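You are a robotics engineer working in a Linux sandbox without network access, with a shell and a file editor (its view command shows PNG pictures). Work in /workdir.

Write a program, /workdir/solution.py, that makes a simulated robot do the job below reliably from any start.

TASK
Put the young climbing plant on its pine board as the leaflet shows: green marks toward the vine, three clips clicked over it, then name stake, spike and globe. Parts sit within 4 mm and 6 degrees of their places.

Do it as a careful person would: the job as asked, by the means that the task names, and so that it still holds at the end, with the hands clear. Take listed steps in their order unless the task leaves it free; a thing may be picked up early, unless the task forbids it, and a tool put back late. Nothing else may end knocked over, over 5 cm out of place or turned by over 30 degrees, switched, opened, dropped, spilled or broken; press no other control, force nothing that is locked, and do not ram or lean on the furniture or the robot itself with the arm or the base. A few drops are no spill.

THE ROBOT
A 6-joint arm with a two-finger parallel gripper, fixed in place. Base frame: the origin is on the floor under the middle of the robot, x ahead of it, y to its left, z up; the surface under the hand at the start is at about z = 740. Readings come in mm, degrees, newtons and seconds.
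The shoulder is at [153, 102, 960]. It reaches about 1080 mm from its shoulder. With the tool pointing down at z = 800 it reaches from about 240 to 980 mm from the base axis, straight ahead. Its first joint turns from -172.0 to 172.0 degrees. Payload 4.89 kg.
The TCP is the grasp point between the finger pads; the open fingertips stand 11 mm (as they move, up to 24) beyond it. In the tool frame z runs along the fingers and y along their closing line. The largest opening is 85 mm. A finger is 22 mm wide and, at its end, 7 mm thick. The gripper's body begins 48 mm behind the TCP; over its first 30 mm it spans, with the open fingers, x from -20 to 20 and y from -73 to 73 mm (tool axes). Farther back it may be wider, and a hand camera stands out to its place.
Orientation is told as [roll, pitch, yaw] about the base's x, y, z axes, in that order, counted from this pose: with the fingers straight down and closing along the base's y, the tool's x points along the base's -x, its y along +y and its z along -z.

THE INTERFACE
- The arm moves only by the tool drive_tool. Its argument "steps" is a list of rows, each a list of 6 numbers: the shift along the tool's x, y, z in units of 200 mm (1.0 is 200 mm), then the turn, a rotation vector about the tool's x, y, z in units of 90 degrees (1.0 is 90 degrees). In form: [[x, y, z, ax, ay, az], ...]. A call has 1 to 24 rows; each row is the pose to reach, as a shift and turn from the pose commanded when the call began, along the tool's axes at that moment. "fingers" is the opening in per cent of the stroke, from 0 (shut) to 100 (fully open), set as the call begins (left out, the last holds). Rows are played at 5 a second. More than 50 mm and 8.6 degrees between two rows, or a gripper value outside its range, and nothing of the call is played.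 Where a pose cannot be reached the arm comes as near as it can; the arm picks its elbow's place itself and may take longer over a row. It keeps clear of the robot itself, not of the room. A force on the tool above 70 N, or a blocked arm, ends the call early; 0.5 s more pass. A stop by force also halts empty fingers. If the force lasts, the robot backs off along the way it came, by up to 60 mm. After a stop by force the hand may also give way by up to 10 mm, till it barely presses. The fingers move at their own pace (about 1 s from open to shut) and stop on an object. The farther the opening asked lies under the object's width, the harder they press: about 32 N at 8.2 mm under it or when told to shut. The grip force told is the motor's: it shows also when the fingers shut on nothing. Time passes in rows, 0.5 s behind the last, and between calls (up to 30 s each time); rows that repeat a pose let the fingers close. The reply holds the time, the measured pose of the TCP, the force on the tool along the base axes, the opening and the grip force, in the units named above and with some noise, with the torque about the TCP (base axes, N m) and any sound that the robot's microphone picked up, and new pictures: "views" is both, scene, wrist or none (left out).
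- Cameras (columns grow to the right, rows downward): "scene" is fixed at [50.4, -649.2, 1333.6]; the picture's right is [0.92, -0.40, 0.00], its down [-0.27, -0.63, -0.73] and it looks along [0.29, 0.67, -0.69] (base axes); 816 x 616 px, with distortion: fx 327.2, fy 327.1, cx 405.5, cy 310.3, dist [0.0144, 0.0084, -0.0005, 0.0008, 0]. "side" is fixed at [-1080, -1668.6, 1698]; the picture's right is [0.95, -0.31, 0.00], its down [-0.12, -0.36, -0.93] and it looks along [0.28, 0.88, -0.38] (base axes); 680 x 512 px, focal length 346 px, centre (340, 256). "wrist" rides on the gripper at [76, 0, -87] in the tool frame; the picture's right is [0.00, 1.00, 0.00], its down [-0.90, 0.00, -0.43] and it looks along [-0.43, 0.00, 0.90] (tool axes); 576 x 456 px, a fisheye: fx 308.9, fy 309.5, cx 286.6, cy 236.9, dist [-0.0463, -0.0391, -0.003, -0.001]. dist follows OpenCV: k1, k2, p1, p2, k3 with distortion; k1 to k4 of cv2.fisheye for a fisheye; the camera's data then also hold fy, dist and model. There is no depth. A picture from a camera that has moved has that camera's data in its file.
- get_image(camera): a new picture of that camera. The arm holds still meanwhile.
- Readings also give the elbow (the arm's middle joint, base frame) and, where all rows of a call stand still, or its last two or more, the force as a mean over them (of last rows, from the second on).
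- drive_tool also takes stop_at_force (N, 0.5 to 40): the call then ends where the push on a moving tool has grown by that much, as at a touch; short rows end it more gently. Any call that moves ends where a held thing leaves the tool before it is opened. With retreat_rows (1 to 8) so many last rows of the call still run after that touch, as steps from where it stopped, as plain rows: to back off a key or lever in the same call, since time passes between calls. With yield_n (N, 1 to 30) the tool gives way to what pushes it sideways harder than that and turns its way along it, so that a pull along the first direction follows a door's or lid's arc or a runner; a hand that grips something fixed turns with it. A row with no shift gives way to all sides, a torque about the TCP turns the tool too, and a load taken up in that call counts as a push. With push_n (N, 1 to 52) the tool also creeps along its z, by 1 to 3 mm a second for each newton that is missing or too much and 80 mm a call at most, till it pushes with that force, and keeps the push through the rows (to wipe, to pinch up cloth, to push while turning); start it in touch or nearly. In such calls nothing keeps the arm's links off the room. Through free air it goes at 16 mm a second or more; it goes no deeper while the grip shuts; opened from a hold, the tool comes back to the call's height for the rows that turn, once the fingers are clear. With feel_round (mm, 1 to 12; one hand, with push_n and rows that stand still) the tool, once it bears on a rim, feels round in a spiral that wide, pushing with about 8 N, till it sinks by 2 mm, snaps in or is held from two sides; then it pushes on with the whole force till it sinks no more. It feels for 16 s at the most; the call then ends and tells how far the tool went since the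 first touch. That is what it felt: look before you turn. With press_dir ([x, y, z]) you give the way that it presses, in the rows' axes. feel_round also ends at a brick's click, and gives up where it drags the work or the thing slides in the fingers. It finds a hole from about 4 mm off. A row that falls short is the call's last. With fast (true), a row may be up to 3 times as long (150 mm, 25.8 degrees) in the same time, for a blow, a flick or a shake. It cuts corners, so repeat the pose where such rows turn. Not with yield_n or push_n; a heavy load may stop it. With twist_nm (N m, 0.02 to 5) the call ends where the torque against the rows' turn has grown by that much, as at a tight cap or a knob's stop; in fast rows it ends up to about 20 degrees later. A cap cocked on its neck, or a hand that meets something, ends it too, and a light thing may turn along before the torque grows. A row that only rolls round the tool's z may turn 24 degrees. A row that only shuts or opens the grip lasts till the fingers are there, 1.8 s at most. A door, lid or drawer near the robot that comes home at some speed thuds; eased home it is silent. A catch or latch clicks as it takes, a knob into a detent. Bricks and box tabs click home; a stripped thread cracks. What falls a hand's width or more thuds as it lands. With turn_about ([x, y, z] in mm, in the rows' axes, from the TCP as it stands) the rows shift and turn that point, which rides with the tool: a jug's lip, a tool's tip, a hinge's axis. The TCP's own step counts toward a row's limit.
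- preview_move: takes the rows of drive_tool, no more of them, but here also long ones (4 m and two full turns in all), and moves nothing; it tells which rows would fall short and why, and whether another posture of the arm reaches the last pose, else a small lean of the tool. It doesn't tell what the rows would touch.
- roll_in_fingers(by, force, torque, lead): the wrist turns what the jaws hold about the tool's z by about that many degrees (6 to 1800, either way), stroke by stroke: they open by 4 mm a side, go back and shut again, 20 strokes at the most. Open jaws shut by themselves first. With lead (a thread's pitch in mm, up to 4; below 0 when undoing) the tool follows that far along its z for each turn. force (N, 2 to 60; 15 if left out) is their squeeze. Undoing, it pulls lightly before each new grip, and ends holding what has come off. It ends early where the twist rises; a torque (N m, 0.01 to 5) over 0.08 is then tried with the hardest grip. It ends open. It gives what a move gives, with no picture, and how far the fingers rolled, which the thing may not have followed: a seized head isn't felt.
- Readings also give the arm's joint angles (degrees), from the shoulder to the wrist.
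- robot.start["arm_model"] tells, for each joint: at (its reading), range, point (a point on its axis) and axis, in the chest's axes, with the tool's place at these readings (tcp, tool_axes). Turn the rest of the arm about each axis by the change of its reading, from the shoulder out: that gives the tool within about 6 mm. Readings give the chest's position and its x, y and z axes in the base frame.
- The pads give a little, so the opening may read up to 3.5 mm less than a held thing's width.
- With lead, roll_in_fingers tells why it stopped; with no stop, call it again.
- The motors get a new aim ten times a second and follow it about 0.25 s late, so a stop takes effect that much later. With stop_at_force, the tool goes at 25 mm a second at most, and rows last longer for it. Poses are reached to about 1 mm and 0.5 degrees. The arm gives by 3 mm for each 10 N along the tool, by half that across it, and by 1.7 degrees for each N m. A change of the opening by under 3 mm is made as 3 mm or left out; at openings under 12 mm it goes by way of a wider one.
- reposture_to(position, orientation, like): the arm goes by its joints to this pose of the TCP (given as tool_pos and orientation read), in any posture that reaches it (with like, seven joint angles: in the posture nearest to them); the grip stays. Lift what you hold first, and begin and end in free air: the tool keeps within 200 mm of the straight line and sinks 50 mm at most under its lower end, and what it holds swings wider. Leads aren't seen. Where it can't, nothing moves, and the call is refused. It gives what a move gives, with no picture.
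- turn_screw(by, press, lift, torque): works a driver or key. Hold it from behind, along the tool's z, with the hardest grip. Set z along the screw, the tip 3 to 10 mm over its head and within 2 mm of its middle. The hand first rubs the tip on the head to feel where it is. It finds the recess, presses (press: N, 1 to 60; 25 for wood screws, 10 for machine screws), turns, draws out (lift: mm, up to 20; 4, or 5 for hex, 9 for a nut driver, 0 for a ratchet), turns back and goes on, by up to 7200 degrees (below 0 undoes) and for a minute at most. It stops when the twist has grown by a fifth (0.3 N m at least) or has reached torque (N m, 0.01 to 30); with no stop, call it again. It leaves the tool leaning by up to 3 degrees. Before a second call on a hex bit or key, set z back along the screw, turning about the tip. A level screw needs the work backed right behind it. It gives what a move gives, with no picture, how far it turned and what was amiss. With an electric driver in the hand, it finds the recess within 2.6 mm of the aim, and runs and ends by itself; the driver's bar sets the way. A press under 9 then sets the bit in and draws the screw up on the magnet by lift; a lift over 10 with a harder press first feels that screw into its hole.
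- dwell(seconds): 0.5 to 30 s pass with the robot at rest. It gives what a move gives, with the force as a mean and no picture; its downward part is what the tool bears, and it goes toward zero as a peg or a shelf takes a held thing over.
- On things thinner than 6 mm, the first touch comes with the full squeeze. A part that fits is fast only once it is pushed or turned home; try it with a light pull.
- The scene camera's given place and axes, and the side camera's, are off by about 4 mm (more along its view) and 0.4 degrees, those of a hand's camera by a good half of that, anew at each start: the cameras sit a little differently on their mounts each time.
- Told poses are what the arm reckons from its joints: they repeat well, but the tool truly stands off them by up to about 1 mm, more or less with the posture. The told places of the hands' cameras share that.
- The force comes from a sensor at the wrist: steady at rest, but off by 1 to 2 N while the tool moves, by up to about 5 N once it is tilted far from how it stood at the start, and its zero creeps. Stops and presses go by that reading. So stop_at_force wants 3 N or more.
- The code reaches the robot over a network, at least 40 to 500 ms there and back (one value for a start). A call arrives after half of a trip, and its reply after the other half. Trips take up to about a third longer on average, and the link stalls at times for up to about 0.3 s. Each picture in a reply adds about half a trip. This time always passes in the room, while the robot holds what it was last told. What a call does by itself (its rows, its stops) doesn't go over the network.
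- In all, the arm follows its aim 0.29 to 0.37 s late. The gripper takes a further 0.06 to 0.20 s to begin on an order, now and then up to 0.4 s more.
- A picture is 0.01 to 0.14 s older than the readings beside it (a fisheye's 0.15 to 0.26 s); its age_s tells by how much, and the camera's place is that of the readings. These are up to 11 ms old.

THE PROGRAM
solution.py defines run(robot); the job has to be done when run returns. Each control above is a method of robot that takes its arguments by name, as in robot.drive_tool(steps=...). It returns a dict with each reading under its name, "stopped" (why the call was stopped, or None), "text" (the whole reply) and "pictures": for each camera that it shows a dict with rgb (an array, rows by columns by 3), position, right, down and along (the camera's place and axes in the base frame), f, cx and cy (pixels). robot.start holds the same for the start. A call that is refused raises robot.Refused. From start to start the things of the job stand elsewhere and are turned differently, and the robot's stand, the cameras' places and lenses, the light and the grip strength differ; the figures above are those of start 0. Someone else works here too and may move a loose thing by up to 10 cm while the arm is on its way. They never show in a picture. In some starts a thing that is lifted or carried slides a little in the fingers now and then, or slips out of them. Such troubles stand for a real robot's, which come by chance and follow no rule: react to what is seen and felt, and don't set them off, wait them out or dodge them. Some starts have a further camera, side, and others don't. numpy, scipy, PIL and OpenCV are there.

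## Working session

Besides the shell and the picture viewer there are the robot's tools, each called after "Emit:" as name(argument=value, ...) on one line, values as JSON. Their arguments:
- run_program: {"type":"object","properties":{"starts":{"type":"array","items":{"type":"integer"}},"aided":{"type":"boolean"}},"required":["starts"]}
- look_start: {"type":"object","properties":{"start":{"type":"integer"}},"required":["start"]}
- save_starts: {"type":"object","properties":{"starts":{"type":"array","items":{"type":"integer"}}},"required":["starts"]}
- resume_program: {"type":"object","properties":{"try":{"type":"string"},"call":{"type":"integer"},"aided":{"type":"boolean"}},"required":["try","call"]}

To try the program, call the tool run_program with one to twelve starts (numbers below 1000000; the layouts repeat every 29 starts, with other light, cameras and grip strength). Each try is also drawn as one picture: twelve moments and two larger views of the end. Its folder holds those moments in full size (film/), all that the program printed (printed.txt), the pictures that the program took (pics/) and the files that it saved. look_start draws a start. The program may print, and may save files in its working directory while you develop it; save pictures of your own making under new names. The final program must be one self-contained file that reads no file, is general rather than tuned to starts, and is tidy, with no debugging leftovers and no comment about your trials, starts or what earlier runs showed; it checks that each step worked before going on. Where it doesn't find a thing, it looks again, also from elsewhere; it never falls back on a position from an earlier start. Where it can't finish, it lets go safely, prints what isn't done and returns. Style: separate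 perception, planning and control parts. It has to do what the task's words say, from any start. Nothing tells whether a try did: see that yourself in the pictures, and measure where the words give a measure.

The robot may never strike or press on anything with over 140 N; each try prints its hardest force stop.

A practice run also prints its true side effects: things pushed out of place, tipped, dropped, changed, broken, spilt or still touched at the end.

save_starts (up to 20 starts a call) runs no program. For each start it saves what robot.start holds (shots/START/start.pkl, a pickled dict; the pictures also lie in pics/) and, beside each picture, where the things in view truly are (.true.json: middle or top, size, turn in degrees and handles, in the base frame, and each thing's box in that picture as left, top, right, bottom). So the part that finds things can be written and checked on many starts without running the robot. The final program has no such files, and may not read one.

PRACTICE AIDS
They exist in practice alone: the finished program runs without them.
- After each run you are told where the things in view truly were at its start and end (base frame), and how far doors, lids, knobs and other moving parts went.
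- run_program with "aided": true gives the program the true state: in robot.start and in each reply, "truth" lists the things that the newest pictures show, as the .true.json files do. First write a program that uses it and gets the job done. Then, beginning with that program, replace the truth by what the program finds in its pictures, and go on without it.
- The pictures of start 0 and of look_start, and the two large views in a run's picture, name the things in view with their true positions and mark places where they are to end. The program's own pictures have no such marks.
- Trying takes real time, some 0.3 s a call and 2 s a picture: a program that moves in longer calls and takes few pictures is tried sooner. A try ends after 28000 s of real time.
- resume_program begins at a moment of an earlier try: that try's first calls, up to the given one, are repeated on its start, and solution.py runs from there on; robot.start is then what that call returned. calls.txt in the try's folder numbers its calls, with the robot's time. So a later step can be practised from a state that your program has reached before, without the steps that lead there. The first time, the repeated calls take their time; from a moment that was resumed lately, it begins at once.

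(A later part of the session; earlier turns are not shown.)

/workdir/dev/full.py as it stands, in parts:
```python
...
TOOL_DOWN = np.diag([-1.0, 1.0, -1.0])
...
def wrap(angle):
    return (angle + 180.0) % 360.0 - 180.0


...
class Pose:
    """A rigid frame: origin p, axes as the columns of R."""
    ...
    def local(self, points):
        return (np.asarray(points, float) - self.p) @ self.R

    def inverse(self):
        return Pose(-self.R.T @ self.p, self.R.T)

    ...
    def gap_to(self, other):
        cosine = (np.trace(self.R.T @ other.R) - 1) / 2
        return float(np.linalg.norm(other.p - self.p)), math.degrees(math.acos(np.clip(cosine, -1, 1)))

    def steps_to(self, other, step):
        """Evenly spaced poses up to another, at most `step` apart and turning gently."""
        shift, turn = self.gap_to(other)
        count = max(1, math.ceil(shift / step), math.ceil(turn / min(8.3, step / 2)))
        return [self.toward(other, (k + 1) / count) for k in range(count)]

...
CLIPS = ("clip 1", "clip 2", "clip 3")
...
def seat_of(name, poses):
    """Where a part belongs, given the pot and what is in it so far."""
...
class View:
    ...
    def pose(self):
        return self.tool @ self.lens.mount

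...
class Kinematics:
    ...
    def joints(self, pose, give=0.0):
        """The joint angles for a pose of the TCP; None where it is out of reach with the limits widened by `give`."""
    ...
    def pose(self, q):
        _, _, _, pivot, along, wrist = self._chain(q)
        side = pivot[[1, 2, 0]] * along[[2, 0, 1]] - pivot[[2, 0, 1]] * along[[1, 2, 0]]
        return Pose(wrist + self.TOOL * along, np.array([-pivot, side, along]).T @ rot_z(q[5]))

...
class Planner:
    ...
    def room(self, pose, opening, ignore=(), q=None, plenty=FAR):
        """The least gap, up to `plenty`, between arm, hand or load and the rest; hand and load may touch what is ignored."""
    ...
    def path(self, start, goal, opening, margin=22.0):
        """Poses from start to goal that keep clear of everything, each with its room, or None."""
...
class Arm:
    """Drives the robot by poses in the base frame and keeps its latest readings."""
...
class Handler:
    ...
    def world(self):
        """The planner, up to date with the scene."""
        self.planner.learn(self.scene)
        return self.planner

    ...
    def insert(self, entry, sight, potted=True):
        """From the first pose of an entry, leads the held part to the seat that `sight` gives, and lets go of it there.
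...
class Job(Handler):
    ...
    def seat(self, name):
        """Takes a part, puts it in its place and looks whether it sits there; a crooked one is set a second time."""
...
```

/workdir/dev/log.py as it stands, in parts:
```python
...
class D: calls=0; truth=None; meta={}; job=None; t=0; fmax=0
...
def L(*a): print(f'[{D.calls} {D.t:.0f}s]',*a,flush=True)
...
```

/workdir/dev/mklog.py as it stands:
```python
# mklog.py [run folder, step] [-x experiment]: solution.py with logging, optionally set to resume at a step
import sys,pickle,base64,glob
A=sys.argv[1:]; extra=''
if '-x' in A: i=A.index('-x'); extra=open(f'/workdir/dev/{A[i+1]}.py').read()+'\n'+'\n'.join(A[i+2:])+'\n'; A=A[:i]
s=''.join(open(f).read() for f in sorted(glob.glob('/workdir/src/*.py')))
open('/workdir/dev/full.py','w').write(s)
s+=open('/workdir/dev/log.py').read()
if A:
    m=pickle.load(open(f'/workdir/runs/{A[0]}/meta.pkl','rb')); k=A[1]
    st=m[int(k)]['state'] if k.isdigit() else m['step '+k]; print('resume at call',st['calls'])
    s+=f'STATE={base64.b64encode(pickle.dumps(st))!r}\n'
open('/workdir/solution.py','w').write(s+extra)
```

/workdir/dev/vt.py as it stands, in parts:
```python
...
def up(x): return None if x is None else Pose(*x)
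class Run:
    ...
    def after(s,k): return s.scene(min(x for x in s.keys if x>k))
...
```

View /workdir/v/a.png

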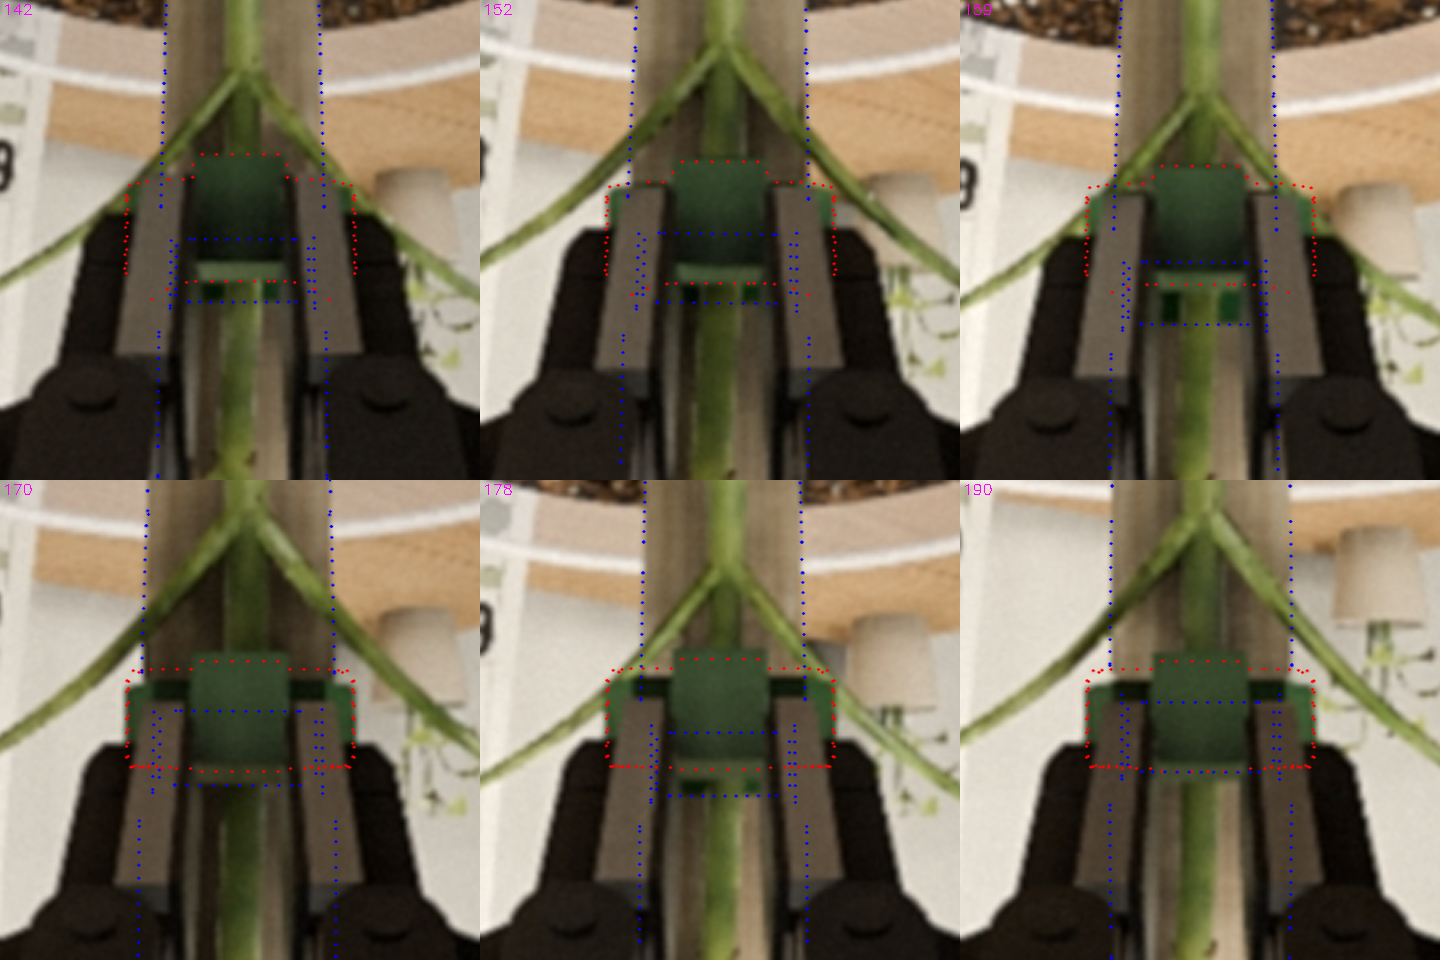

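```bash
cd /workdir; cat > v/t42.py <<'EOF'
import sys; sys.path.insert(0,'/workdir/dev')
from vt import *
rows=[]
for d in sorted(sum((glob.glob(f'/workdir/runs/{r}_*') for r in sys.argv[1:]),[])):
    try: r=Run(d.split('/')[-1])
    except Exception as e: print(d,e); continue
    seq=[];prev=None
    def flush():
        if seq and max(abs(s[2]) for s in seq)>0.9: print(d.split('/')[-1],' | '.join(f'{k}{w} dz{dz:.1f} dx{dx:.1f} p{p:.0f} est{e:.1f}' for k,w,dz,dx,p,e in seq[:6]))
    for k in r.keys:
        m=r.meta[k]; st=m['state']
        if st['held'] not in CLIPS or not st['tab'][0] or not m['truth']:
            flush(); seq=[]; continue
        tool=Pose(m['tool_pos'],Rotation.from_euler('xyz',m['orientation'],degrees=True).as_matrix()@TOOL_DOWN)
        if st['tab'][1] is None: flush(); seq=[]; H=up(st['hold'])
        P=tool@H; T=[t for t in m['truth'] if 'clip' in t['name']]
        if not T: continue
        t=min(T,key=lambda t:np.linalg.norm(P.p-t['centre'])); e=P.local(t['centre'])
        try: a=r.after(k); est=(H.inverse()@a.hold).p[2] if a.held else 0
        except ValueError: est=0
        pitch=(90-t['tilt'])+math.degrees(math.asin(P.R[2,0]))
        seq.append((k,'H' if 'is_home' in m['where'] else '',e[2],e[0],pitch,est))
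EOF
python3 v/t42.py 040 052 053 063 078
```

```text
Traceback (most recent call last):
  File "/workdir/v/t42.py", line 12, in <module>
    if st['held'] not in CLIPS or not st['tab'][0] or not m['truth']:
                                      ~~^^^^^^^
KeyError: 'tab'
```

```bash
cd /workdir; python3 v/t42.py 052 053 063 078
```

```text
Traceback (most recent call last):
  File "/workdir/v/t42.py", line 12, in <module>
    if st['held'] not in CLIPS or not st['tab'][0] or not m['truth']:
                                      ~~^^^^^^^
KeyError: 'tab'
```

```bash
cd /workdir; sed -i "s/if st\['held'\] not in CLIPS or not st\['tab'\]\[0\] or not m\['truth'\]:/if st['held'] not in CLIPS or not m['truth'] or abs(m['grip']-12)>1.5:/; s/if st\['tab'\]\[1\] is None: flush/if m['where'].startswith('pick'): flush/" v/t42.py; python3 v/t42.py 040 052 053 063 078
```

```text
040_start2 116 dz0.7 dx1.2 p-0 est0.0 | 118 dz0.6 dx0.8 p0 est0.0 | 122 dz1.1 dx1.0 p0 est0.1 | 134H dz0.8 dx1.1 p0 est0.0
040_start2 182 dz1.7 dx1.8 p-0 est0.4 | 184 dz1.4 dx1.2 p0 est0.3 | 188 dz1.5 dx0.5 p-0 est0.3 | 200H dz2.2 dx0.9 p-0 est0.0
040_start2 249 dz1.8 dx0.3 p-1 est0.4 | 251 dz1.3 dx-0.3 p-0 est0.3 | 255 dz1.8 dx-0.0 p-0 est0.3 | 267H dz1.7 dx0.5 p-1 est0.0
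040_start5 98 dz1.5 dx1.2 p-0 est0.4 | 100 dz1.0 dx0.8 p0 est0.3 | 104 dz0.9 dx0.7 p-0 est0.3 | 116H dz1.1 dx1.0 p-0 est0.0
040_start5 142 dz0.8 dx-0.2 p0 est-0.9 | 144 dz-1.8 dx0.3 p4 est-3.5 | 148 dz-2.2 dx0.4 p4 est-3.5 | 160H dz-2.4 dx0.7 p4 est0.0
040_start5 193 dz0.9 dx-0.7 p-1 est0.0 | 195 dz0.6 dx-0.5 p-1 est0.0
040_start5 214 dz0.7 dx0.8 p-0 est-0.0 | 216 dz1.0 dx1.5 p-1 est-0.0 | 220 dz1.1 dx1.1 p-1 est-0.0 | 232H dz1.2 dx0.6 p-1 est0.0
040_start6 141 dz1.5 dx-1.0 p-0 est-0.2 | 145 dz0.7 dx-0.8 p0 est-0.2 | 149 dz-2.6 dx-0.9 p4 est-3.8 | 161H dz-2.2 dx-1.0 p5 est0.0
040_start6 189 dz1.1 dx1.5 p0 est0.1 | 191 dz0.6 dx1.1 p0 est0.1 | 195 dz1.1 dx1.3 p0 est0.1 | 206H dz-0.4 dx0.7 p-1 est0.0
040_start6 233 dz0.5 dx1.9 p-0 est-0.0 | 235 dz0.4 dx2.0 p-1 est-0.0 | 239 dz0.4 dx1.6 p-0 est-0.0 | 251H dz1.2 dx1.7 p-1 est0.0
040_start8 42 dz2.2 dx-0.3 p0 est-0.8 | 45 dz2.0 dx0.3 p0 est0.0
040_start8 117 dz1.8 dx0.7 p0 est-0.1 | 119 dz-1.6 dx0.7 p4 est-2.0 | 123 dz-1.5 dx0.5 p4 est-2.0 | 135H dz-1.6 dx0.7 p4 est0.0
040_start8 185 dz0.7 dx0.9 p0 est-0.0 | 187 dz-1.1 dx0.2 p3 est-1.2 | 191 dz-0.4 dx1.4 p3 est-1.4 | 203H dz-1.0 dx0.5 p3 est0.0
040_start8 252 dz0.9 dx0.3 p0 est-0.0 | 254 dz-0.9 dx0.1 p4 est-1.9 | 258 dz-1.4 dx0.7 p4 est-1.9 | 269H dz-1.6 dx0.2 p3 est0.0
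052_start1 158 dz0.3 dx0.8 p0 est-0.8 | 160 dz-1.6 dx1.0 p2 est-4.7 | 164 dz-1.5 dx0.1 p2 est-2.8 | 176H dz-1.7 dx0.7 p2 est0.0
052_start10 57 dz1.3 dx1.5 p-1 est-1.9 | 59 dz0.6 dx0.2 p-1 est0.0
052_start10 157 dz0.9 dx0.7 p-0 est-0.9 | 159 dz-0.3 dx1.2 p3 est-2.1 | 163 dz-0.2 dx0.4 p3 est-2.1 | 175H dz-0.3 dx0.8 p4 est0.0
052_start10 229 dz2.1 dx1.1 p-0 est-0.0 | 231 dz2.2 dx1.2 p0 est-0.0 | 235 dz1.5 dx1.1 p0 est-0.0 | 247H dz0.0 dx0.2 p4 est-1.8 | 257 dz-0.4 dx1.1 p4 est-1.8 | 269H dz-0.4 dx1.1 p4 est0.0
052_start10 325 dz1.3 dx0.4 p0 est-0.0 | 327 dz-0.2 dx0.5 p2 est-1.7 | 331 dz-0.1 dx0.3 p2 est-1.7 | 343H dz-0.2 dx-0.1 p2 est0.0
052_start11 93 dz1.5 dx1.9 p-0 est0.1 | 95 dz0.8 dx1.3 p-0 est0.1 | 99 dz1.4 dx1.5 p-0 est0.1 | 111H dz1.4 dx1.5 p-0 est0.0
052_start11 161 dz1.5 dx1.5 p-0 est0.3 | 163 dz1.4 dx1.7 p-1 est0.3 | 167 dz1.2 dx1.7 p-0 est0.3 | 179H dz1.0 dx1.9 p-0 est0.0
052_start11 228 dz0.8 dx1.0 p0 est-0.2 | 230 dz1.0 dx0.5 p0 est1.4 | 234 dz1.0 dx0.5 p0 est0.2 | 246H dz1.2 dx0.3 p1 est0.0
052_start12 39 dz1.2 dx0.5 p0 est0.5 | 42 dz1.6 dx-0.4 p0 est0.0
052_start12 112 dz-0.1 dx0.8 p0 est-1.0 | 114 dz-2.2 dx0.1 p3 est-2.5 | 118 dz-2.1 dx0.6 p3 est-2.5 | 128H dz-2.2 dx0.3 p3 est0.0
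052_start12 156 dz0.9 dx1.0 p-0 est0.1 | 158 dz1.2 dx0.7 p0 est0.1 | 162 dz1.1 dx1.2 p-0 est0.1 | 174H dz1.0 dx1.3 p-0 est0.0
052_start12 208 dz1.6 dx-1.1 p0 est-0.3 | 211 dz1.1 dx-1.3 p0 est-0.3 | 215 dz1.7 dx-1.0 p1 est-0.3 | 227H dz1.9 dx-0.2 p1 est0.0
052_start3 135 dz0.7 dx1.3 p-1 est-0.2 | 137 dz-4.1 dx0.8 p7 est-4.3 | 141 dz-4.2 dx0.7 p8 est-4.3 | 153H dz-4.7 dx0.9 p7 est-4.3 | 163 dz-4.5 dx1.1 p8 est-4.3 | 175H dz-4.7 dx0.7 p7 est-4.3
052_start3 270 dz0.7 dx1.4 p-0 est0.0 | 272 dz-1.5 dx0.6 p2 est-1.7 | 276 dz-0.7 dx0.9 p2 est-1.7 | 288H dz-0.6 dx0.8 p3 est0.0
052_start3 337 dz-0.3 dx1.5 p0 est-1.6 | 339 dz-0.1 dx0.9 p1 est-1.6 | 343 dz-1.2 dx0.9 p1 est-1.6 | 355H dz-0.6 dx0.9 p0 est0.0
052_start4 185 dz0.6 dx0.8 p-0 est0.0 | 187 dz-2.1 dx1.0 p4 est-2.0 | 191 dz-1.8 dx1.0 p4 est-2.0 | 203H dz-2.3 dx-0.2 p4 est0.0
052_start4 258 dz1.1 dx0.3 p-0 est-0.4 | 260 dz0.5 dx-0.4 p0 est-0.4 | 264 dz-0.0 dx0.4 p-0 est-0.4 | 276H dz0.3 dx-0.1 p-0 est0.0
052_start7 150 dz1.4 dx1.2 p-0 est-0.1 | 152 dz0.8 dx2.1 p2 est-1.2 | 156 dz0.3 dx1.6 p2 est-1.2 | 168H dz0.1 dx1.1 p3 est0.0
052_start7 196 dz1.7 dx2.4 p-0 est0.0 | 198 dz0.9 dx2.3 p1 est-0.2 | 202 dz1.9 dx1.4 p0 est-0.2 | 214H dz1.3 dx1.8 p0 est0.0
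052_start7 263 dz1.4 dx2.7 p0 est-0.4 | 265 dz0.9 dx2.5 p1 est-0.4 | 269 dz0.9 dx1.9 p-0 est-0.4 | 281H dz1.8 dx1.9 p0 est0.0
052_start9 114 dz1.8 dx1.7 p-0 est-0.1 | 116 dz1.4 dx0.7 p0 est-0.1 | 120 dz1.4 dx1.4 p-0 est0.3 | 132H dz1.2 dx0.6 p-0 est0.0
052_start9 179 dz1.4 dx1.7 p0 est0.0 | 181 dz1.1 dx1.3 p0 est0.0 | 185 dz0.9 dx0.6 p-0 est0.0 | 195H dz1.1 dx1.0 p-0 est0.0
052_start9 240 dz1.2 dx1.0 p-0 est0.0 | 242 dz0.3 dx0.6 p0 est-0.0 | 246 dz0.6 dx0.7 p0 est-0.0 | 258H dz1.0 dx0.7 p-0 est0.0
053_start13 115 dz0.8 dx-0.0 p0 est-0.2 | 117 dz0.1 dx0.4 p0 est-0.4 | 121 dz-0.2 dx0.5 p0 est-0.6 | 133H dz1.0 dx-0.3 p-0 est0.0
053_start13 251 dz1.0 dx0.7 p0 est-0.1 | 253 dz0.3 dx-0.2 p0 est-0.1 | 257 dz0.3 dx0.5 p0 est-0.1 | 269H dz0.2 dx-0.1 p0 est0.0
053_start14 144 dz1.2 dx0.5 p0 est0.0 | 146 dz0.7 dx0.4 p0 est-0.2 | 150 dz1.3 dx0.5 p0 est-0.2 | 161H dz1.0 dx0.5 p0 est0.0
053_start14 234 dz1.1 dx-0.0 p0 est0.4 | 237 dz1.6 dx0.2 p1 est0.4 | 241 dz1.6 dx-0.1 p0 est0.4 | 253H dz0.9 dx-0.3 p0 est0.0
053_start15 118 dz1.1 dx0.1 p-0 est-0.1 | 120 dz-2.1 dx0.5 p4 est-1.6 | 124 dz-2.0 dx1.0 p5 est-1.6 | 135H dz-1.2 dx0.4 p4 est-1.6 | 143 dz-2.0 dx0.9 p4 est-1.6 | 155H dz-1.3 dx-0.2 p4 est0.0
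053_start15 189 dz1.5 dx-1.0 p0 est-0.4 | 192 dz-1.4 dx-0.6 p4 est-1.5 | 196 dz-1.2 dx-0.1 p4 est-1.5 | 208H dz-1.1 dx-0.2 p4 est0.0
053_start15 259 dz0.6 dx2.0 p0 est-0.3 | 261 dz-2.3 dx1.2 p5 est-1.4 | 265 dz-2.1 dx1.7 p5 est-1.4 | 277H dz-1.5 dx1.5 p5 est-1.6 | 287 dz-1.3 dx1.9 p5 est-1.4 | 299H dz-1.9 dx1.6 p4 est-1.6
053_start16 40 dz1.4 dx-1.3 p0 est-0.1 | 43 dz1.1 dx-1.2 p-0 est0.0
053_start16 133 dz1.1 dx1.4 p-0 est-0.1 | 135 dz0.6 dx1.3 p-0 est-0.5 | 139 dz0.4 dx1.0 p-0 est-0.5 | 150H dz0.3 dx1.2 p0 est0.0
053_start16 179 dz1.0 dx-0.3 p0 est-0.1 | 181 dz0.5 dx0.0 p0 est-0.1 | 185 dz0.8 dx-0.3 p0 est-0.1 | 197H dz1.0 dx-0.0 p1 est0.0
053_start16 225 dz1.6 dx0.6 p0 est0.6 | 227 dz0.7 dx0.7 p0 est0.4 | 231 dz1.3 dx1.0 p0 est0.4 | 243H dz1.4 dx0.8 p0 est0.0
053_start18 154 dz0.9 dx1.0 p0 est-0.2 | 156 dz0.5 dx0.7 p0 est-0.2 | 160 dz-0.2 dx1.3 p-0 est-0.2 | 172H dz0.2 dx0.8 p0 est0.0
053_start18 200 dz1.1 dx0.1 p0 est-0.1 | 202 dz-0.4 dx1.6 p1 est-0.1 | 206 dz-0.5 dx1.3 p0 est-0.1 | 218H dz-0.2 dx1.1 p0 est0.0
053_start19 135 dz0.6 dx1.5 p-1 est-0.5 | 137 dz0.5 dx1.4 p-0 est-0.5 | 141 dz1.3 dx1.8 p-0 est-0.5 | 153H dz0.8 dx1.7 p-0 est0.0
053_start19 180 dz1.7 dx1.1 p-0 est0.2 | 182 dz1.7 dx0.8 p0 est0.0 | 186 dz2.1 dx1.7 p-0 est0.2 | 198H dz1.8 dx1.7 p1 est0.0
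053_start19 251 dz1.2 dx1.5 p-0 est0.0 | 253 dz2.3 dx1.4 p-0 est0.0 | 257 dz1.4 dx1.5 p-0 est0.0 | 269H dz1.3 dx1.1 p-1 est0.0
053_start20 164 dz0.8 dx-1.0 p-0 est0.5 | 166 dz0.8 dx-1.2 p0 est0.5 | 170 dz0.9 dx-1.0 p-0 est0.3 | 182H dz1.0 dx-0.8 p-0 est0.0
063_start100 236 dz0.7 dx1.2 p0 est-0.1 | 238 dz0.9 dx1.3 p0 est-0.1 | 242 dz0.9 dx1.7 p0 est-0.1 | 254H dz0.9 dx1.4 p0 est0.0
063_start101 187 dz0.6 dx0.8 p0 est0.7 | 189 dz1.3 dx0.7 p-0 est0.1 | 193 dz1.5 dx0.9 p-0 est0.1 | 205H dz1.6 dx1.0 p0 est0.0
063_start102 118 dz-0.3 dx0.5 p0 est-0.9 | 120 dz-0.1 dx0.2 p0 est-0.9 | 123 dz-0.7 dx0.2 p1 est-1.1 | 135H dz-1.0 dx-0.2 p0 est0.0
063_start102 238 dz-0.3 dx-0.8 p1 est-0.9 | 240 dz-4.2 dx-0.7 p4 est-3.7 | 244 dz-3.5 dx-0.5 p5 est-3.9 | 256H dz-4.1 dx-0.2 p5 est0.0
063_start103 130 dz1.3 dx-0.2 p-0 est-0.2 | 133 dz0.5 dx-1.0 p-1 est-0.2 | 137 dz0.2 dx-0.6 p-0 est-0.9 | 149H dz0.3 dx-0.4 p0 est0.0
063_start104 142 dz0.4 dx1.0 p-0 est0.0 | 145 dz0.6 dx0.8 p-0 est0.0 | 149 dz1.0 dx1.1 p0 est-0.4 | 161H dz1.1 dx0.7 p1 est0.0
063_start104 237 dz0.6 dx-0.1 p-1 est-0.2 | 239 dz-1.4 dx-0.2 p3 est-0.9 | 243 dz-1.8 dx0.2 p3 est-1.1 | 253H dz-1.0 dx0.1 p3 est0.0
063_start104 295 dz0.7 dx-0.6 p-1 est0.1 | 298 dz1.6 dx-0.0 p-0 est0.1 | 302 dz1.2 dx-0.5 p-1 est0.1 | 314H dz1.9 dx-0.8 p-1 est0.0
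063_start105 180 dz0.6 dx1.6 p-0 est-0.1 | 182 dz0.6 dx1.7 p-0 est-0.5 | 186 dz1.0 dx1.8 p-0 est-0.5 | 198H dz0.8 dx1.9 p-0 est0.0
063_start106 136 dz0.5 dx1.0 p-0 est0.5 | 138 dz1.0 dx0.5 p-1 est0.3 | 142 dz0.8 dx0.7 p0 est0.3 | 154H dz0.6 dx0.9 p0 est0.0
063_start106 181 dz0.7 dx0.3 p-0 est0.3 | 183 dz0.9 dx-0.3 p0 est0.3 | 187 dz1.4 dx0.5 p-0 est0.3 | 199H dz1.1 dx0.5 p-0 est0.0
063_start106 251 dz1.4 dx0.4 p-0 est0.5 | 253 dz0.7 dx0.9 p0 est0.5 | 257 dz1.4 dx0.2 p-1 est0.5 | 269H dz1.2 dx0.7 p0 est0.0
063_start107 120 dz0.7 dx1.5 p0 est0.9 | 122 dz1.1 dx0.4 p1 est-0.0 | 126 dz1.1 dx1.0 p1 est-0.0 | 138H dz0.8 dx1.4 p0 est0.0
063_start108 136 dz2.2 dx0.0 p-0 est0.1 | 138 dz0.5 dx-0.4 p-0 est0.1 | 142 dz1.6 dx-0.8 p0 est0.1 | 154H dz1.3 dx-1.0 p-0 est0.0
063_start108 184 dz1.4 dx0.7 p-0 est0.0 | 186 dz1.8 dx-0.1 p-1 est0.0 | 190 dz1.6 dx0.4 p-1 est0.0 | 202H dz1.1 dx0.8 p-1 est0.0
063_start108 248 dz1.9 dx-0.1 p0 est0.0 | 250 dz1.8 dx-0.6 p0 est0.0 | 254 dz1.5 dx0.1 p-0 est0.0 | 266H dz1.7 dx-0.2 p0 est0.0
063_start109 166 dz1.0 dx0.2 p-0 est0.4 | 168 dz0.8 dx0.4 p0 est0.4 | 172 dz1.5 dx0.5 p0 est0.4 | 182H dz-0.0 dx0.1 p0 est0.0
063_start109 230 dz1.7 dx0.8 p-0 est0.7 | 232 dz1.0 dx0.7 p-0 est0.7 | 236 dz1.8 dx1.3 p-1 est0.7 | 248H dz1.3 dx1.0 p-0 est0.0
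063_start109 297 dz1.0 dx1.0 p0 est-0.2 | 299 dz0.2 dx-0.0 p0 est-0.2 | 303 dz0.1 dx0.7 p-0 est-0.2 | 315H dz0.8 dx0.7 p-0 est0.0
063_start110 140 dz1.3 dx0.4 p0 est0.5 | 143 dz0.9 dx0.6 p0 est0.5 | 147 dz1.0 dx0.3 p1 est0.5 | 159H dz1.1 dx0.7 p0 est0.0
063_start111 162 dz1.2 dx-0.5 p0 est0.9 | 164 dz-1.0 dx0.0 p4 est-0.2 | 168 dz-1.1 dx0.6 p4 est-0.4 | 180H dz-0.4 dx-0.3 p4 est0.0
063_start111 229 dz1.1 dx1.6 p0 est0.4 | 232 dz1.0 dx0.8 p-0 est0.4 | 236 dz0.3 dx1.5 p0 est0.4 | 247H dz1.1 dx0.7 p0 est0.0
078_start112 134 dz1.5 dx0.5 p0 est-0.1 | 136 dz1.8 dx0.5 p1 est-0.3 | 140 dz1.5 dx0.7 p-0 est-0.7 | 152H dz0.8 dx0.5 p1 est0.0
078_start112 179 dz0.3 dx-0.1 p0 est-0.7 | 182 dz0.9 dx-0.7 p0 est-0.7 | 186 dz0.7 dx-0.4 p0 est-0.7 | 198H dz1.6 dx-0.0 p0 est0.0
078_start112 247 dz2.3 dx1.3 p-0 est0.4 | 249 dz2.4 dx1.2 p-0 est0.4 | 253 dz2.6 dx0.6 p-0 est0.4 | 265H dz1.7 dx0.2 p-1 est0.0
078_start113 196 dz-0.3 dx-0.1 p1 est-0.6 | 198 dz-0.5 dx0.0 p1 est-0.6 | 202 dz-0.5 dx0.0 p1 est-0.6 | 214H dz-3.2 dx-0.0 p5 est-3.6 | 224 dz-4.0 dx-0.2 p5 est-3.6 | 236H dz-3.7 dx-0.6 p5 est0.0
078_start114 166 dz0.9 dx0.6 p-0 est0.6 | 168 dz1.3 dx0.4 p-0 est0.6 | 172 dz1.6 dx0.5 p-1 est0.4 | 184H dz1.2 dx1.0 p-0 est0.0
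078_start114 212 dz1.1 dx1.4 p-0 est0.6 | 214 dz0.8 dx1.8 p-0 est0.6 | 217 dz1.2 dx1.3 p0 est0.6 | 229H dz1.1 dx1.6 p0 est0.0
078_start115 133 dz1.3 dx-0.2 p-0 est0.4 | 135 dz-0.2 dx-0.3 p2 est-1.1 | 139 dz-1.1 dx0.5 p2 est-1.1 | 151H dz-0.9 dx0.3 p2 est0.0
078_start115 253 dz1.1 dx-0.6 p0 est0.1 | 255 dz1.3 dx-0.2 p-1 est-0.1 | 259 dz0.3 dx-0.1 p0 est-0.1 | 271H dz0.8 dx-0.4 p-1 est0.0
078_start117 92 dz0.8 dx1.0 p0 est-0.1 | 95 dz0.6 dx0.9 p-0 est-0.1 | 99 dz1.2 dx0.3 p-0 est-0.1 | 111H dz1.3 dx0.4 p-0 est0.0
078_start117 138 dz1.8 dx0.9 p-0 est0.6 | 140 dz1.4 dx1.2 p-0 est0.6 | 144 dz2.1 dx1.3 p-0 est0.6 | 156H dz1.4 dx0.7 p-0 est0.0
078_start117 207 dz1.0 dx1.4 p-0 est0.6 | 209 dz0.6 dx1.1 p-0 est0.4 | 213 dz1.2 dx0.6 p0 est0.4 | 224H dz1.6 dx0.9 p-0 est0.0
078_start118 147 dz1.2 dx0.6 p0 est0.3 | 149 dz-1.7 dx0.8 p3 est-2.8 | 153 dz-2.1 dx0.9 p3 est-2.8 | 165H dz-1.7 dx0.5 p3 est0.0
078_start118 213 dz1.7 dx2.2 p-0 est0.9 | 215 dz1.6 dx1.6 p0 est0.9 | 219 dz1.1 dx1.6 p-0 est0.9 | 230H dz1.0 dx2.0 p-1 est0.0
078_start118 280 dz1.3 dx1.6 p-0 est0.9 | 282 dz2.1 dx1.8 p0 est0.9 | 286 dz1.7 dx1.2 p-0 est0.9 | 298H dz1.7 dx1.6 p-0 est0.0
078_start120 115 dz0.9 dx1.0 p0 est0.7 | 117 dz1.0 dx1.4 p0 est0.5 | 121 dz1.5 dx0.8 p-0 est0.3 | 133H dz0.8 dx0.7 p0 est0.0
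078_start120 183 dz1.4 dx0.8 p-0 est0.5 | 185 dz1.5 dx1.1 p-0 est0.5 | 189 dz1.3 dx0.6 p0 est0.1 | 201H dz1.0 dx0.8 p0 est0.0
078_start120 250 dz1.1 dx0.7 p0 est0.2 | 252 dz0.4 dx0.8 p0 est0.2 | 256 dz1.2 dx1.3 p0 est0.2 | 268H dz0.9 dx1.0 p0 est0.0
078_start121 93 dz1.4 dx0.6 p0 est-0.5 | 96 dz1.2 dx0.2 p0 est-0.5 | 100 dz0.9 dx0.6 p1 est-0.5 | 112H dz0.3 dx0.2 p0 est0.0
078_start121 140 dz1.4 dx0.9 p-0 est-0.1 | 142 dz1.0 dx0.8 p0 est-0.1 | 146 dz0.6 dx0.7 p0 est-0.1 | 158H dz1.0 dx1.3 p0 est0.0
078_start121 200 dz2.3 dx-0.2 p-1 est-0.1 | 202 dz2.5 dx-0.1 p-1 est0.0
078_start121 221 dz-0.1 dx-0.1 p-0 est-0.9 | 223 dz-4.6 dx0.1 p9 est-4.4 | 227 dz-5.2 dx0.6 p8 est-4.4 | 239H dz-4.4 dx0.2 p9 est0.0
078_start122 134 dz1.1 dx0.1 p0 est0.4 | 136 dz0.4 dx0.3 p0 est0.4 | 140 dz0.9 dx0.7 p0 est0.4 | 152H dz1.4 dx0.5 p0 est0.0
078_start122 181 dz1.6 dx-0.4 p-0 est0.2 | 185 dz1.1 dx0.1 p-0 est0.2 | 189 dz1.1 dx-0.5 p0 est0.2 | 201H dz0.9 dx-0.5 p0 est0.0
078_start122 228 dz0.2 dx-0.1 p0 est-0.8 | 230 dz-3.2 dx0.5 p3 est-3.0 | 234 dz-3.1 dx0.3 p4 est-3.0 | 246H dz-2.6 dx0.1 p3 est0.0
078_start123 142 dz1.4 dx1.3 p0 est0.3 | 144 dz0.4 dx1.0 p1 est0.3 | 148 dz1.3 dx1.3 p0 est0.3 | 160H dz0.9 dx1.2 p1 est0.0
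078_start123 187 dz1.0 dx1.6 p-0 est0.1 | 189 dz0.7 dx1.0 p0 est-0.3 | 193 dz0.9 dx1.7 p0 est-0.1 | 205H dz1.1 dx1.5 p-0 est0.0
078_start123 253 dz1.3 dx1.1 p0 est0.3 | 255 dz1.5 dx1.9 p0 est0.1 | 259 dz1.2 dx1.8 p1 est0.1 | 271H dz1.0 dx1.3 p0 est0.0
```

```bash
cd /workdir; cat > v/t43.py <<'EOF'
import sys; sys.path.insert(0,'/workdir/dev')
from vt import *
ok=[]
for d in sorted(sum((glob.glob(f'/workdir/runs/{r}_*') for r in sys.argv[1:]),[])):
    r=Run(d.split('/')[-1]); first=True; prev=None
    for i,k in enumerate(r.keys[:-1]):
        m=r.meta[k]; st=m['state']
        if st['held'] not in CLIPS or not m['truth'] or 'is_home' not in m['where']: continue
        def rel(k):
            m=r.meta[k]; s=r.after(k); held=m['state']['held']
            tool=Pose(m['tool_pos'],Rotation.from_euler('xyz',m['orientation'],degrees=True).as_matrix()@TOOL_DOWN)
            hold=s.hold if s.held else up(m['state']['hold'])
            P=tool@hold; T=[t for t in m['truth'] if 'clip' in t['name']]; B=[t for t in m['truth'] if 'pine' in t['name']]
            if not T or not B: return None
            t=min(T,key=lambda t:np.linalg.norm(P.p-t['centre'])); b=B[0]
            bp=Pose(b['centre'],s.poses['board'].R)@Pose((0,0,-200)); seat=seat_of(held,{'board':bp,'pot':None}); est=seat_of(held,s.poses).local(P.p)
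            return seat.local(t['centre']),est,90-t['tilt'],wrap(t['yaw']-b['yaw'])
        a=rel(k); p=rel(r.keys[i-1])
        if a is None or p is None: continue
        good=r.meta[r.keys[i+1]]['state']['held'] is None
        if good: ok.append(np.r_[a[0],a[0]-a[1],p[0]-p[1],a[2]])
        else: print(d.split('/')[-1],st['held'],k,'true',a[0].round(1),'est',a[1].round(1),'pitch',a[2],'yaw',round(a[3],1),'| before err',(p[0]-p[1]).round(1),'pitch',p[2])
ok=np.array(ok); print(len(ok),'true rel, err at home, err before, pitch'); print(ok.mean(0)); print(ok.std(0)); print(ok.min(0)); print(ok.max(0))
EOF
python3 v/t43.py 040 052 053 063 078
```

```text
052_start10 clip 2 247 true [-11.6  -5.5  -2.3] est [-8.9 -5.  -2.9] pitch 3 yaw 9.0 | before err [-0.8  0.  -0.2] pitch -1
052_start3 clip 1 153 true [-1.7 -0.8 -0.4] est [-4.6  0.1 -0.2] pitch 2 yaw 0.0 | before err [ 3.2 -1.1 -0.2] pitch 2
052_start3 clip 1 175 true [-0.7  0.1 -0.4] est [-4.6  0.7 -0.2] pitch 2 yaw 0.0 | before err [ 3.6 -0.3 -0.3] pitch 2
052_start3 clip 1 197 true [-1.8 -0.8 -0.3] est [-4.5  0.6  0.2] pitch 2 yaw 0.0 | before err [ 3.6 -0.1 -0.5] pitch 2
052_start3 clip 1 219 true [-1.8 -0.1 -0.4] est [-4.5  0.3 -0.3] pitch 2 yaw 1.0 | before err [ 3.4 -0.7 -0.6] pitch 1
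053_start13 clip 2 179 true [-14.2  -3.   -1.8] est [-13.8  -3.9  -2. ] pitch 0 yaw 1.0 | before err [0.  0.7 0.6] pitch 0
053_start15 clip 1 135 true [-1.8 -0.5 -0.4] est [-5.1  0.3 -0.3] pitch 2 yaw 1.0 | before err [ 2.1  0.4 -1.1] pitch 2
053_start15 clip 3 277 true [-12.6  -0.2  -2. ] est [-12.2  -0.4  -2.3] pitch 3 yaw 2.0 | before err [ 1.9  0.1 -1.6] pitch 3
053_start15 clip 3 299 true [-12.7  -0.8  -4. ] est [-12.7  -0.9  -3.9] pitch 2 yaw 2.0 | before err [ 3.  -0.5 -0.9] pitch 3
053_start15 clip 3 321 true [-13.4  -1.   -4. ] est [-13.7  -0.7  -3.3] pitch 2 yaw 0.0 | before err [ 1.5  0.1 -1.1] pitch 2
078_start113 clip 2 214 true [-10.5  -6.9  -3.3] est [-10.1  -6.6  -4.1] pitch 5 yaw 11.0 | before err [ 0.9 -0.8 -0.2] pitch 1
078_start119 clip 1 152 true [-10.    1.   -1.1] est [-10.1   0.6  -2. ] pitch 1 yaw 1.0 | before err [ 1.9  0.5 -0.2] pitch 0
078_start119 clip 1 170 true [-1.2 -0.1  0. ] est [ 0.9  0.4 -3.6] pitch -4 yaw 1.0 | before err [ 1.4 -0.4  1.2] pitch 1
078_start119 clip 1 190 true [-12.2   0.8  -0.5] est [-9.2  0.1 -3.2] pitch -9 yaw 0.0 | before err [-3.1  0.2  2.7] pitch -3
078_start119 clip 1 212 true [-14.6  -0.6   3.7] est [-9.8  0.   0.6] pitch -10 yaw 0.0 | before err [-3.2 -0.5  3.1] pitch -9
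078_start119 clip 1 234 true [-13.1  -0.3   2.5] est [-10.3  -0.2  -1.1] pitch -10 yaw 1.0 | before err [-4.4 -0.3  2. ] pitch -10
078_start119 clip 1 256 true [-14.6   0.4   3.7] est [-9.6  0.1  0.4] pitch -9 yaw 0.0 | before err [-3.2 -0.2  3. ] pitch -10
078_start119 clip 1 278 true [-14.2   0.3   2.5] est [-10.5   0.7  -0.8] pitch -10 yaw 0.0 | before err [-4.4  0.5  2.2] pitch -9
078_start119 clip 1 305 true [-14.2   0.4   2.5] est [-10.4   0.7  -0.2] pitch -9 yaw 0.0 | before err [-3.1 -0.2  3.1] pitch -9
078_start119 clip 1 324 true [-14.1  -0.3   3.5] est [-10.3  -0.1   0.4] pitch -9 yaw 0.0 | before err [-4.3 -0.   2.2] pitch -9
078_start119 clip 1 344 true [-12.8   0.    3.3] est [-10.5   0.8   0.2] pitch -9 yaw 0.0 | before err [-3.9  0.1  2.5] pitch -9
078_start119 clip 1 364 true [-11.8   0.2   0.4] est [-6.4 -0.1 -0.5] pitch -10 yaw 0.0 | before err [-3.3  0.   2.8] pitch -9
078_start119 clip 1 386 true [-15.5   0.8   3.7] est [-9.5  0.1  1.6] pitch -10 yaw -1.0 | before err [-3.6  0.2  2.7] pitch -10
078_start119 clip 1 408 true [-14.5   0.5   2.7] est [-9.   0.1  0.1] pitch -10 yaw 0.0 | before err [-3.7 -0.   3.8] pitch -10
078_start119 clip 1 430 true [-12.9   0.    0.4] est [-9.2  1.1 -2.3] pitch -11 yaw 0.0 | before err [-2.9  0.5  2.8] pitch -10
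078_start119 clip 1 459 true [-13.1  -0.2   3.5] est [-9.6  0.3  0.2] pitch -10 yaw 0.0 | before err [-2.9 -0.4  3.2] pitch -10
078_start119 clip 1 481 true [-12.6   1.    1.2] est [-6.4  0.1 -1.1] pitch -11 yaw 0.0 | before err [-3.5 -0.4  2.8] pitch -10
078_start119 clip 1 503 true [-13.6   5.5   2. ] est [-7.4  6.1 -0.1] pitch -11 yaw -8.0 | before err [-3.1  0.8  3.6] pitch -11
078_start119 clip 1 525 true [-12.    0.8   2.4] est [-7.3  0.9 -0.6] pitch -11 yaw -1.0 | before err [-3.9  0.7  3.8] pitch -11
078_start119 clip 1 547 true [-12.8  -0.    2.1] est [-7.8  0.8 -1.3] pitch -11 yaw -1.0 | before err [-4.2 -0.   3. ] pitch -11
078_start119 clip 1 569 true [-12.3  -0.    1.4] est [-7.1  0.6 -1.5] pitch -12 yaw -1.0 | before err [-3.6  0.   2.8] pitch -11
078_start119 clip 1 591 true [-13.5   0.2   2.4] est [-8.2  1.1 -1. ] pitch -11 yaw -1.0 | before err [-4.1  0.1  3.5] pitch -12
078_start119 clip 1 620 true [-12.2  -0.2   3.2] est [-8.2  1.  -0.2] pitch -11 yaw -3.0 | before err [-3.8 -0.4  3. ] pitch -12
128 true rel, err at home, err before, pitch
[-1.62 -0.05  0.09  0.24 -0.27  0.37  0.57 -0.26  0.05 -0.14]
[1.19 0.46 0.57 1.65 0.48 0.64 1.84 0.55 0.65 1.09]
[-13.25  -1.23  -0.95 -14.47  -2.04  -1.17 -14.74  -1.84  -1.69  -6.  ]
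[-0.3   1.11  4.5   3.43  1.32  4.7   3.29  0.96  4.5   3.  ]
```

```bash
cd /workdir; sed -n 238,272p runs/078_start113/calls.txt | tr '\n' ';'; cat > dev/e50.py <<'EOF'
_p2=Arm.play
def play2(s,poses,step=49.0,**k):
    a=s.aim; r=_p2(s,poses,step,**k)
    if not r:
        K=D.job.planner.kin; L('SHORT',s.reply['text'][:900]); rows=[row for x,y in zip([a]+poses,poses) for row in x.steps_to(y,step)]
        for P in rows: L('  ',P.p,K.joints(P,30),np.array(s.pose.gap_to(P)),round(D.job.world.room(P,64)))
        raise SystemExit
    return r
Arm.play=play2
_r2=run
def run(robot):
    try: _r2(robot)
    except SystemExit: pass
EOF
python3 dev/mklog.py 078_start113 239 -x e50
```

```text
238 507.0 s drive_tool;239 507.1 s get_image;240 516.5 s drive_tool;241 518.7 s drive_tool;242 519.6 s drive_tool;243 528.3 s drive_tool;244 532.5 s drive_tool;245 532.6 s get_image;246 535.8 s drive_tool;247 535.9 s get_image;248 538.2 s drive_tool;249 549.3 s drive_tool;250 554.8 s drive_tool;251 557.0 s drive_tool;252 558.0 s drive_tool;253 567.2 s drive_tool;254 572.1 s drive_tool;255 572.3 s get_image;256 575.5 s drive_tool;257 575.6 s get_image;258 577.9 s drive_tool;259 586.8 s drive_tool;260 590.1 s drive_tool;261 598.6 s drive_tool;262 604.2 s drive_tool;263 605.4 s drive_tool;264 605.5 s get_image;265 608.6 s drive_tool;266 608.7 s get_image;267 611.0 s drive_tool;268 620.2 s drive_tool;269 623.0 s drive_tool;270 624.1 s drive_tool;271 630.8 s drive_tool;272 633.2 s drive_tool;resume at call 239
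```

Emit:
resume_program(try="078_start113", call=239, aided=true)

```text
start 113: the program ran to its end; ended at 525 s after 3 calls; force stops 0; side effects: none; picture: runs/079_start113/film.png
truly, at the start (base frame, mm): filled nursery pot middle [583.0, -202.0, 811.0], turned 138.0 degrees; notched pine board middle [415.0, 42.0, 767.0], turned 2.0 degrees; young climbing plant middle [561.0, 87.0, 918.0], turned -88.0 degrees; white name stake middle [452.0, -517.0, 797.0], turned -88.0 degrees; clay watering spike middle [572.0, -396.0, 788.0], turned 4.0 degrees; blue watering globe middle [527.0, -568.0, 797.0], turned 133.0 degrees; green vine clip middle [446.0, -422.0, 756.0], turned -81.0 degrees; green vine clip middle [490.0, -368.0, 756.0], turned 27.0 degrees; green vine clip middle [407.0, -547.0, 756.0], turned -168.0 degrees
truly, at the end (base frame, mm): filled nursery pot middle [577.0, -184.0, 811.0], turned -37.0 degrees; notched pine board middle [595.0, -161.0, 979.0], turned -37.0 degrees; young climbing plant middle [572.0, -191.0, 980.0], turned -42.0 degrees; white name stake middle [451.0, -517.0, 797.0], turned -88.0 degrees; clay watering spike middle [572.0, -396.0, 788.0], turned 4.0 degrees; blue watering globe middle [528.0, -568.0, 797.0], turned 133.0 degrees; green vine clip middle [587.0, -172.0, 994.0], turned -36.0 degrees; green vine clip middle [588.0, -171.0, 924.0], turned -37.0 degrees; green vine clip middle [407.0, -546.0, 756.0], turned -168.0 degrees; staking kit board middle [532.0, -164.0, 761.0], turned -88.0 degrees; staking leaflet middle [878.0, -340.0, 873.0], turned -106.0 degrees
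truly, parts that move: mailer right front ear turns from 90 (shut) to 0 (open) degrees: -0 at the start, -0 to -0 on the way, -0 at the end; mailer right inner wall turns from 90 (shut) to 0 (open) degrees: 0 at the start, 0 to 0 on the way, 0 at the end; mailer right outer wall turns from 90 (shut) to 0 (open) degrees: -0 at the start, -0 to -0 on the way, -0 at the end; mailer front wall turns from 90 (shut) to 0 (open) degrees: 0 at the start, 0 to 0 on the way, 0 at the end; mailer left front ear turns from 90 (shut) to 0 (open) degrees: -0 at the start, -0 to -0 on the way, -0 at the end; mailer left inner wall turns from 90 (shut) to 0 (open) degrees: 0 at the start, 0 to 0 on the way, 0 at the end; mailer left outer wall turns from 90 (shut) to 0 (open) degrees: -0 at the start, -0 to -0 on the way, -0 at the end

[242 525s]    [ 678.4  -23.8 1021. ] [-12.7  14.7 127.  199.8  94.9 -21.7] [129.3  71.2] 48
[242 525s]    [649.5 -35.7 988.8] [-11.1  15.9 130.2 200.8 103.3 -21.8] [98.5 71.6] 59
[242 525s]    [653.5 -48.2 995. ] [-10.3  18.8 129.3 206.9 108.  -17.6] [93.  64.3] 48
[242 525s]    [ 654.6  -58.1 1000.2] [ -9.7  21.4 128.6 212.2 112.2 -13.8] [88.1 57.6] 39
[242 525s]    [ 653.5  -65.8 1004.2] [ -9.1  23.6 128.  216.7 115.8 -10.6] [83.6 51.8] 33
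[242 525s]    [ 651.3  -71.7 1007.1] [ -8.6  25.4 127.5 220.5 118.8  -8. ] [79.2 46.8] 30
[242 525s]    [ 648.6  -76.1 1009. ] [ -8.2  26.8 127.  223.5 121.2  -5.8] [75.2 42.8] 28
[242 525s]    [ 645.1  -80.2 1010.6] [ -7.8  28.3 126.6 226.6 123.6  -3.7] [70.8 38.7] 28
[242 525s]    [ 640.9  -84.  1011.8] [ -7.4  29.7 126.2 229.6 126.   -1.6] [65.8 34.6] 26
[242 525s]    [ 637.2  -86.7 1012.4] [ -7.1  30.8 125.9 231.9 127.8   0. ] [61.6 31.5] 22
[242 525s]    [ 633.   -89.2 1012.7] [ -6.9  31.9 125.6 234.1 129.6   1.6] [57.1 28.4] 18
[242 525s]    [ 630.   -90.7 1012.7] [ -6.7  32.7 125.4 235.7 130.8   2.7] [53.9 26.3] 15
[242 525s]    [ 626.8  -92.2 1012.6] [ -6.5  33.4 125.1 237.2 131.9   3.8] [50.5 24.1] 13
[242 525s]    [ 623.5  -93.7 1012.3] [ -6.3  34.1 124.9 238.7 133.1   4.8] [47. 22.] 10
[242 525s]    [ 619.9  -95.  1011.9] [ -6.1  34.8 124.7 240.2 134.3   5.9] [43.3 19.9] 8
[242 525s]    [ 616.2  -96.3 1011.3] [ -5.9  35.6 124.5 241.7 135.5   7. ] [39.3 17.7] 7
[242 525s]    [ 612.3  -97.5 1010.6] [ -5.7  36.3 124.3 243.2 136.7   8. ] [35.2 15.6] 5
[242 525s]    [ 608.2  -98.7 1009.7] [ -5.5  37.  124.1 244.7 137.9   9.1] [31.  13.4] 5
[242 525s]    [ 604.   -99.8 1008.6] [ -5.3  37.7 123.9 246.3 139.1  10.2] [26.5 11.3] 7
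[242 525s]    [ 599.6 -100.8 1007.4] [ -5.1  38.5 123.7 247.8 140.3  11.2] [21.8  9.1] 9
[242 525s]    [ 595.  -101.7 1006. ] [ -4.9  39.2 123.5 249.3 141.5  12.3] [17.   6.9] 11
[242 525s]    [ 590.3 -102.6 1004.4] [ -4.7  39.9 123.3 250.8 142.7  13.4] [11.9  4.7] 13
[242 525s]    [ 585.5 -103.5 1002.6] [ -4.5  40.7 123.  252.3 143.9  14.4] [6.7 2.5] 15
[242 525s]    [ 580.5 -104.2 1000.6] [ -4.3  41.4 122.8 253.8 145.1  15.5] [1.3 0.3] 15
[242 525s]    [ 575.3 -104.9  998.4] [ -4.1  42.1 122.6 255.3 146.3  16.6] [4.4 1.9] 10
[242 525s]    [ 570.  -105.6  996. ] [ -4.   42.8 122.4 256.9 147.5  17.6] [10.2  4.1] 6
[242 525s]    [ 564.6 -106.1  993.4] [ -3.8  43.6 122.2 258.4 148.7  18.7] [16.2  6.4] 1
[242 525s]    [ 564.6 -106.1  993.4] [ -3.8  43.6 122.2 258.4 148.7  18.7] [16.2  6.4] 1
```

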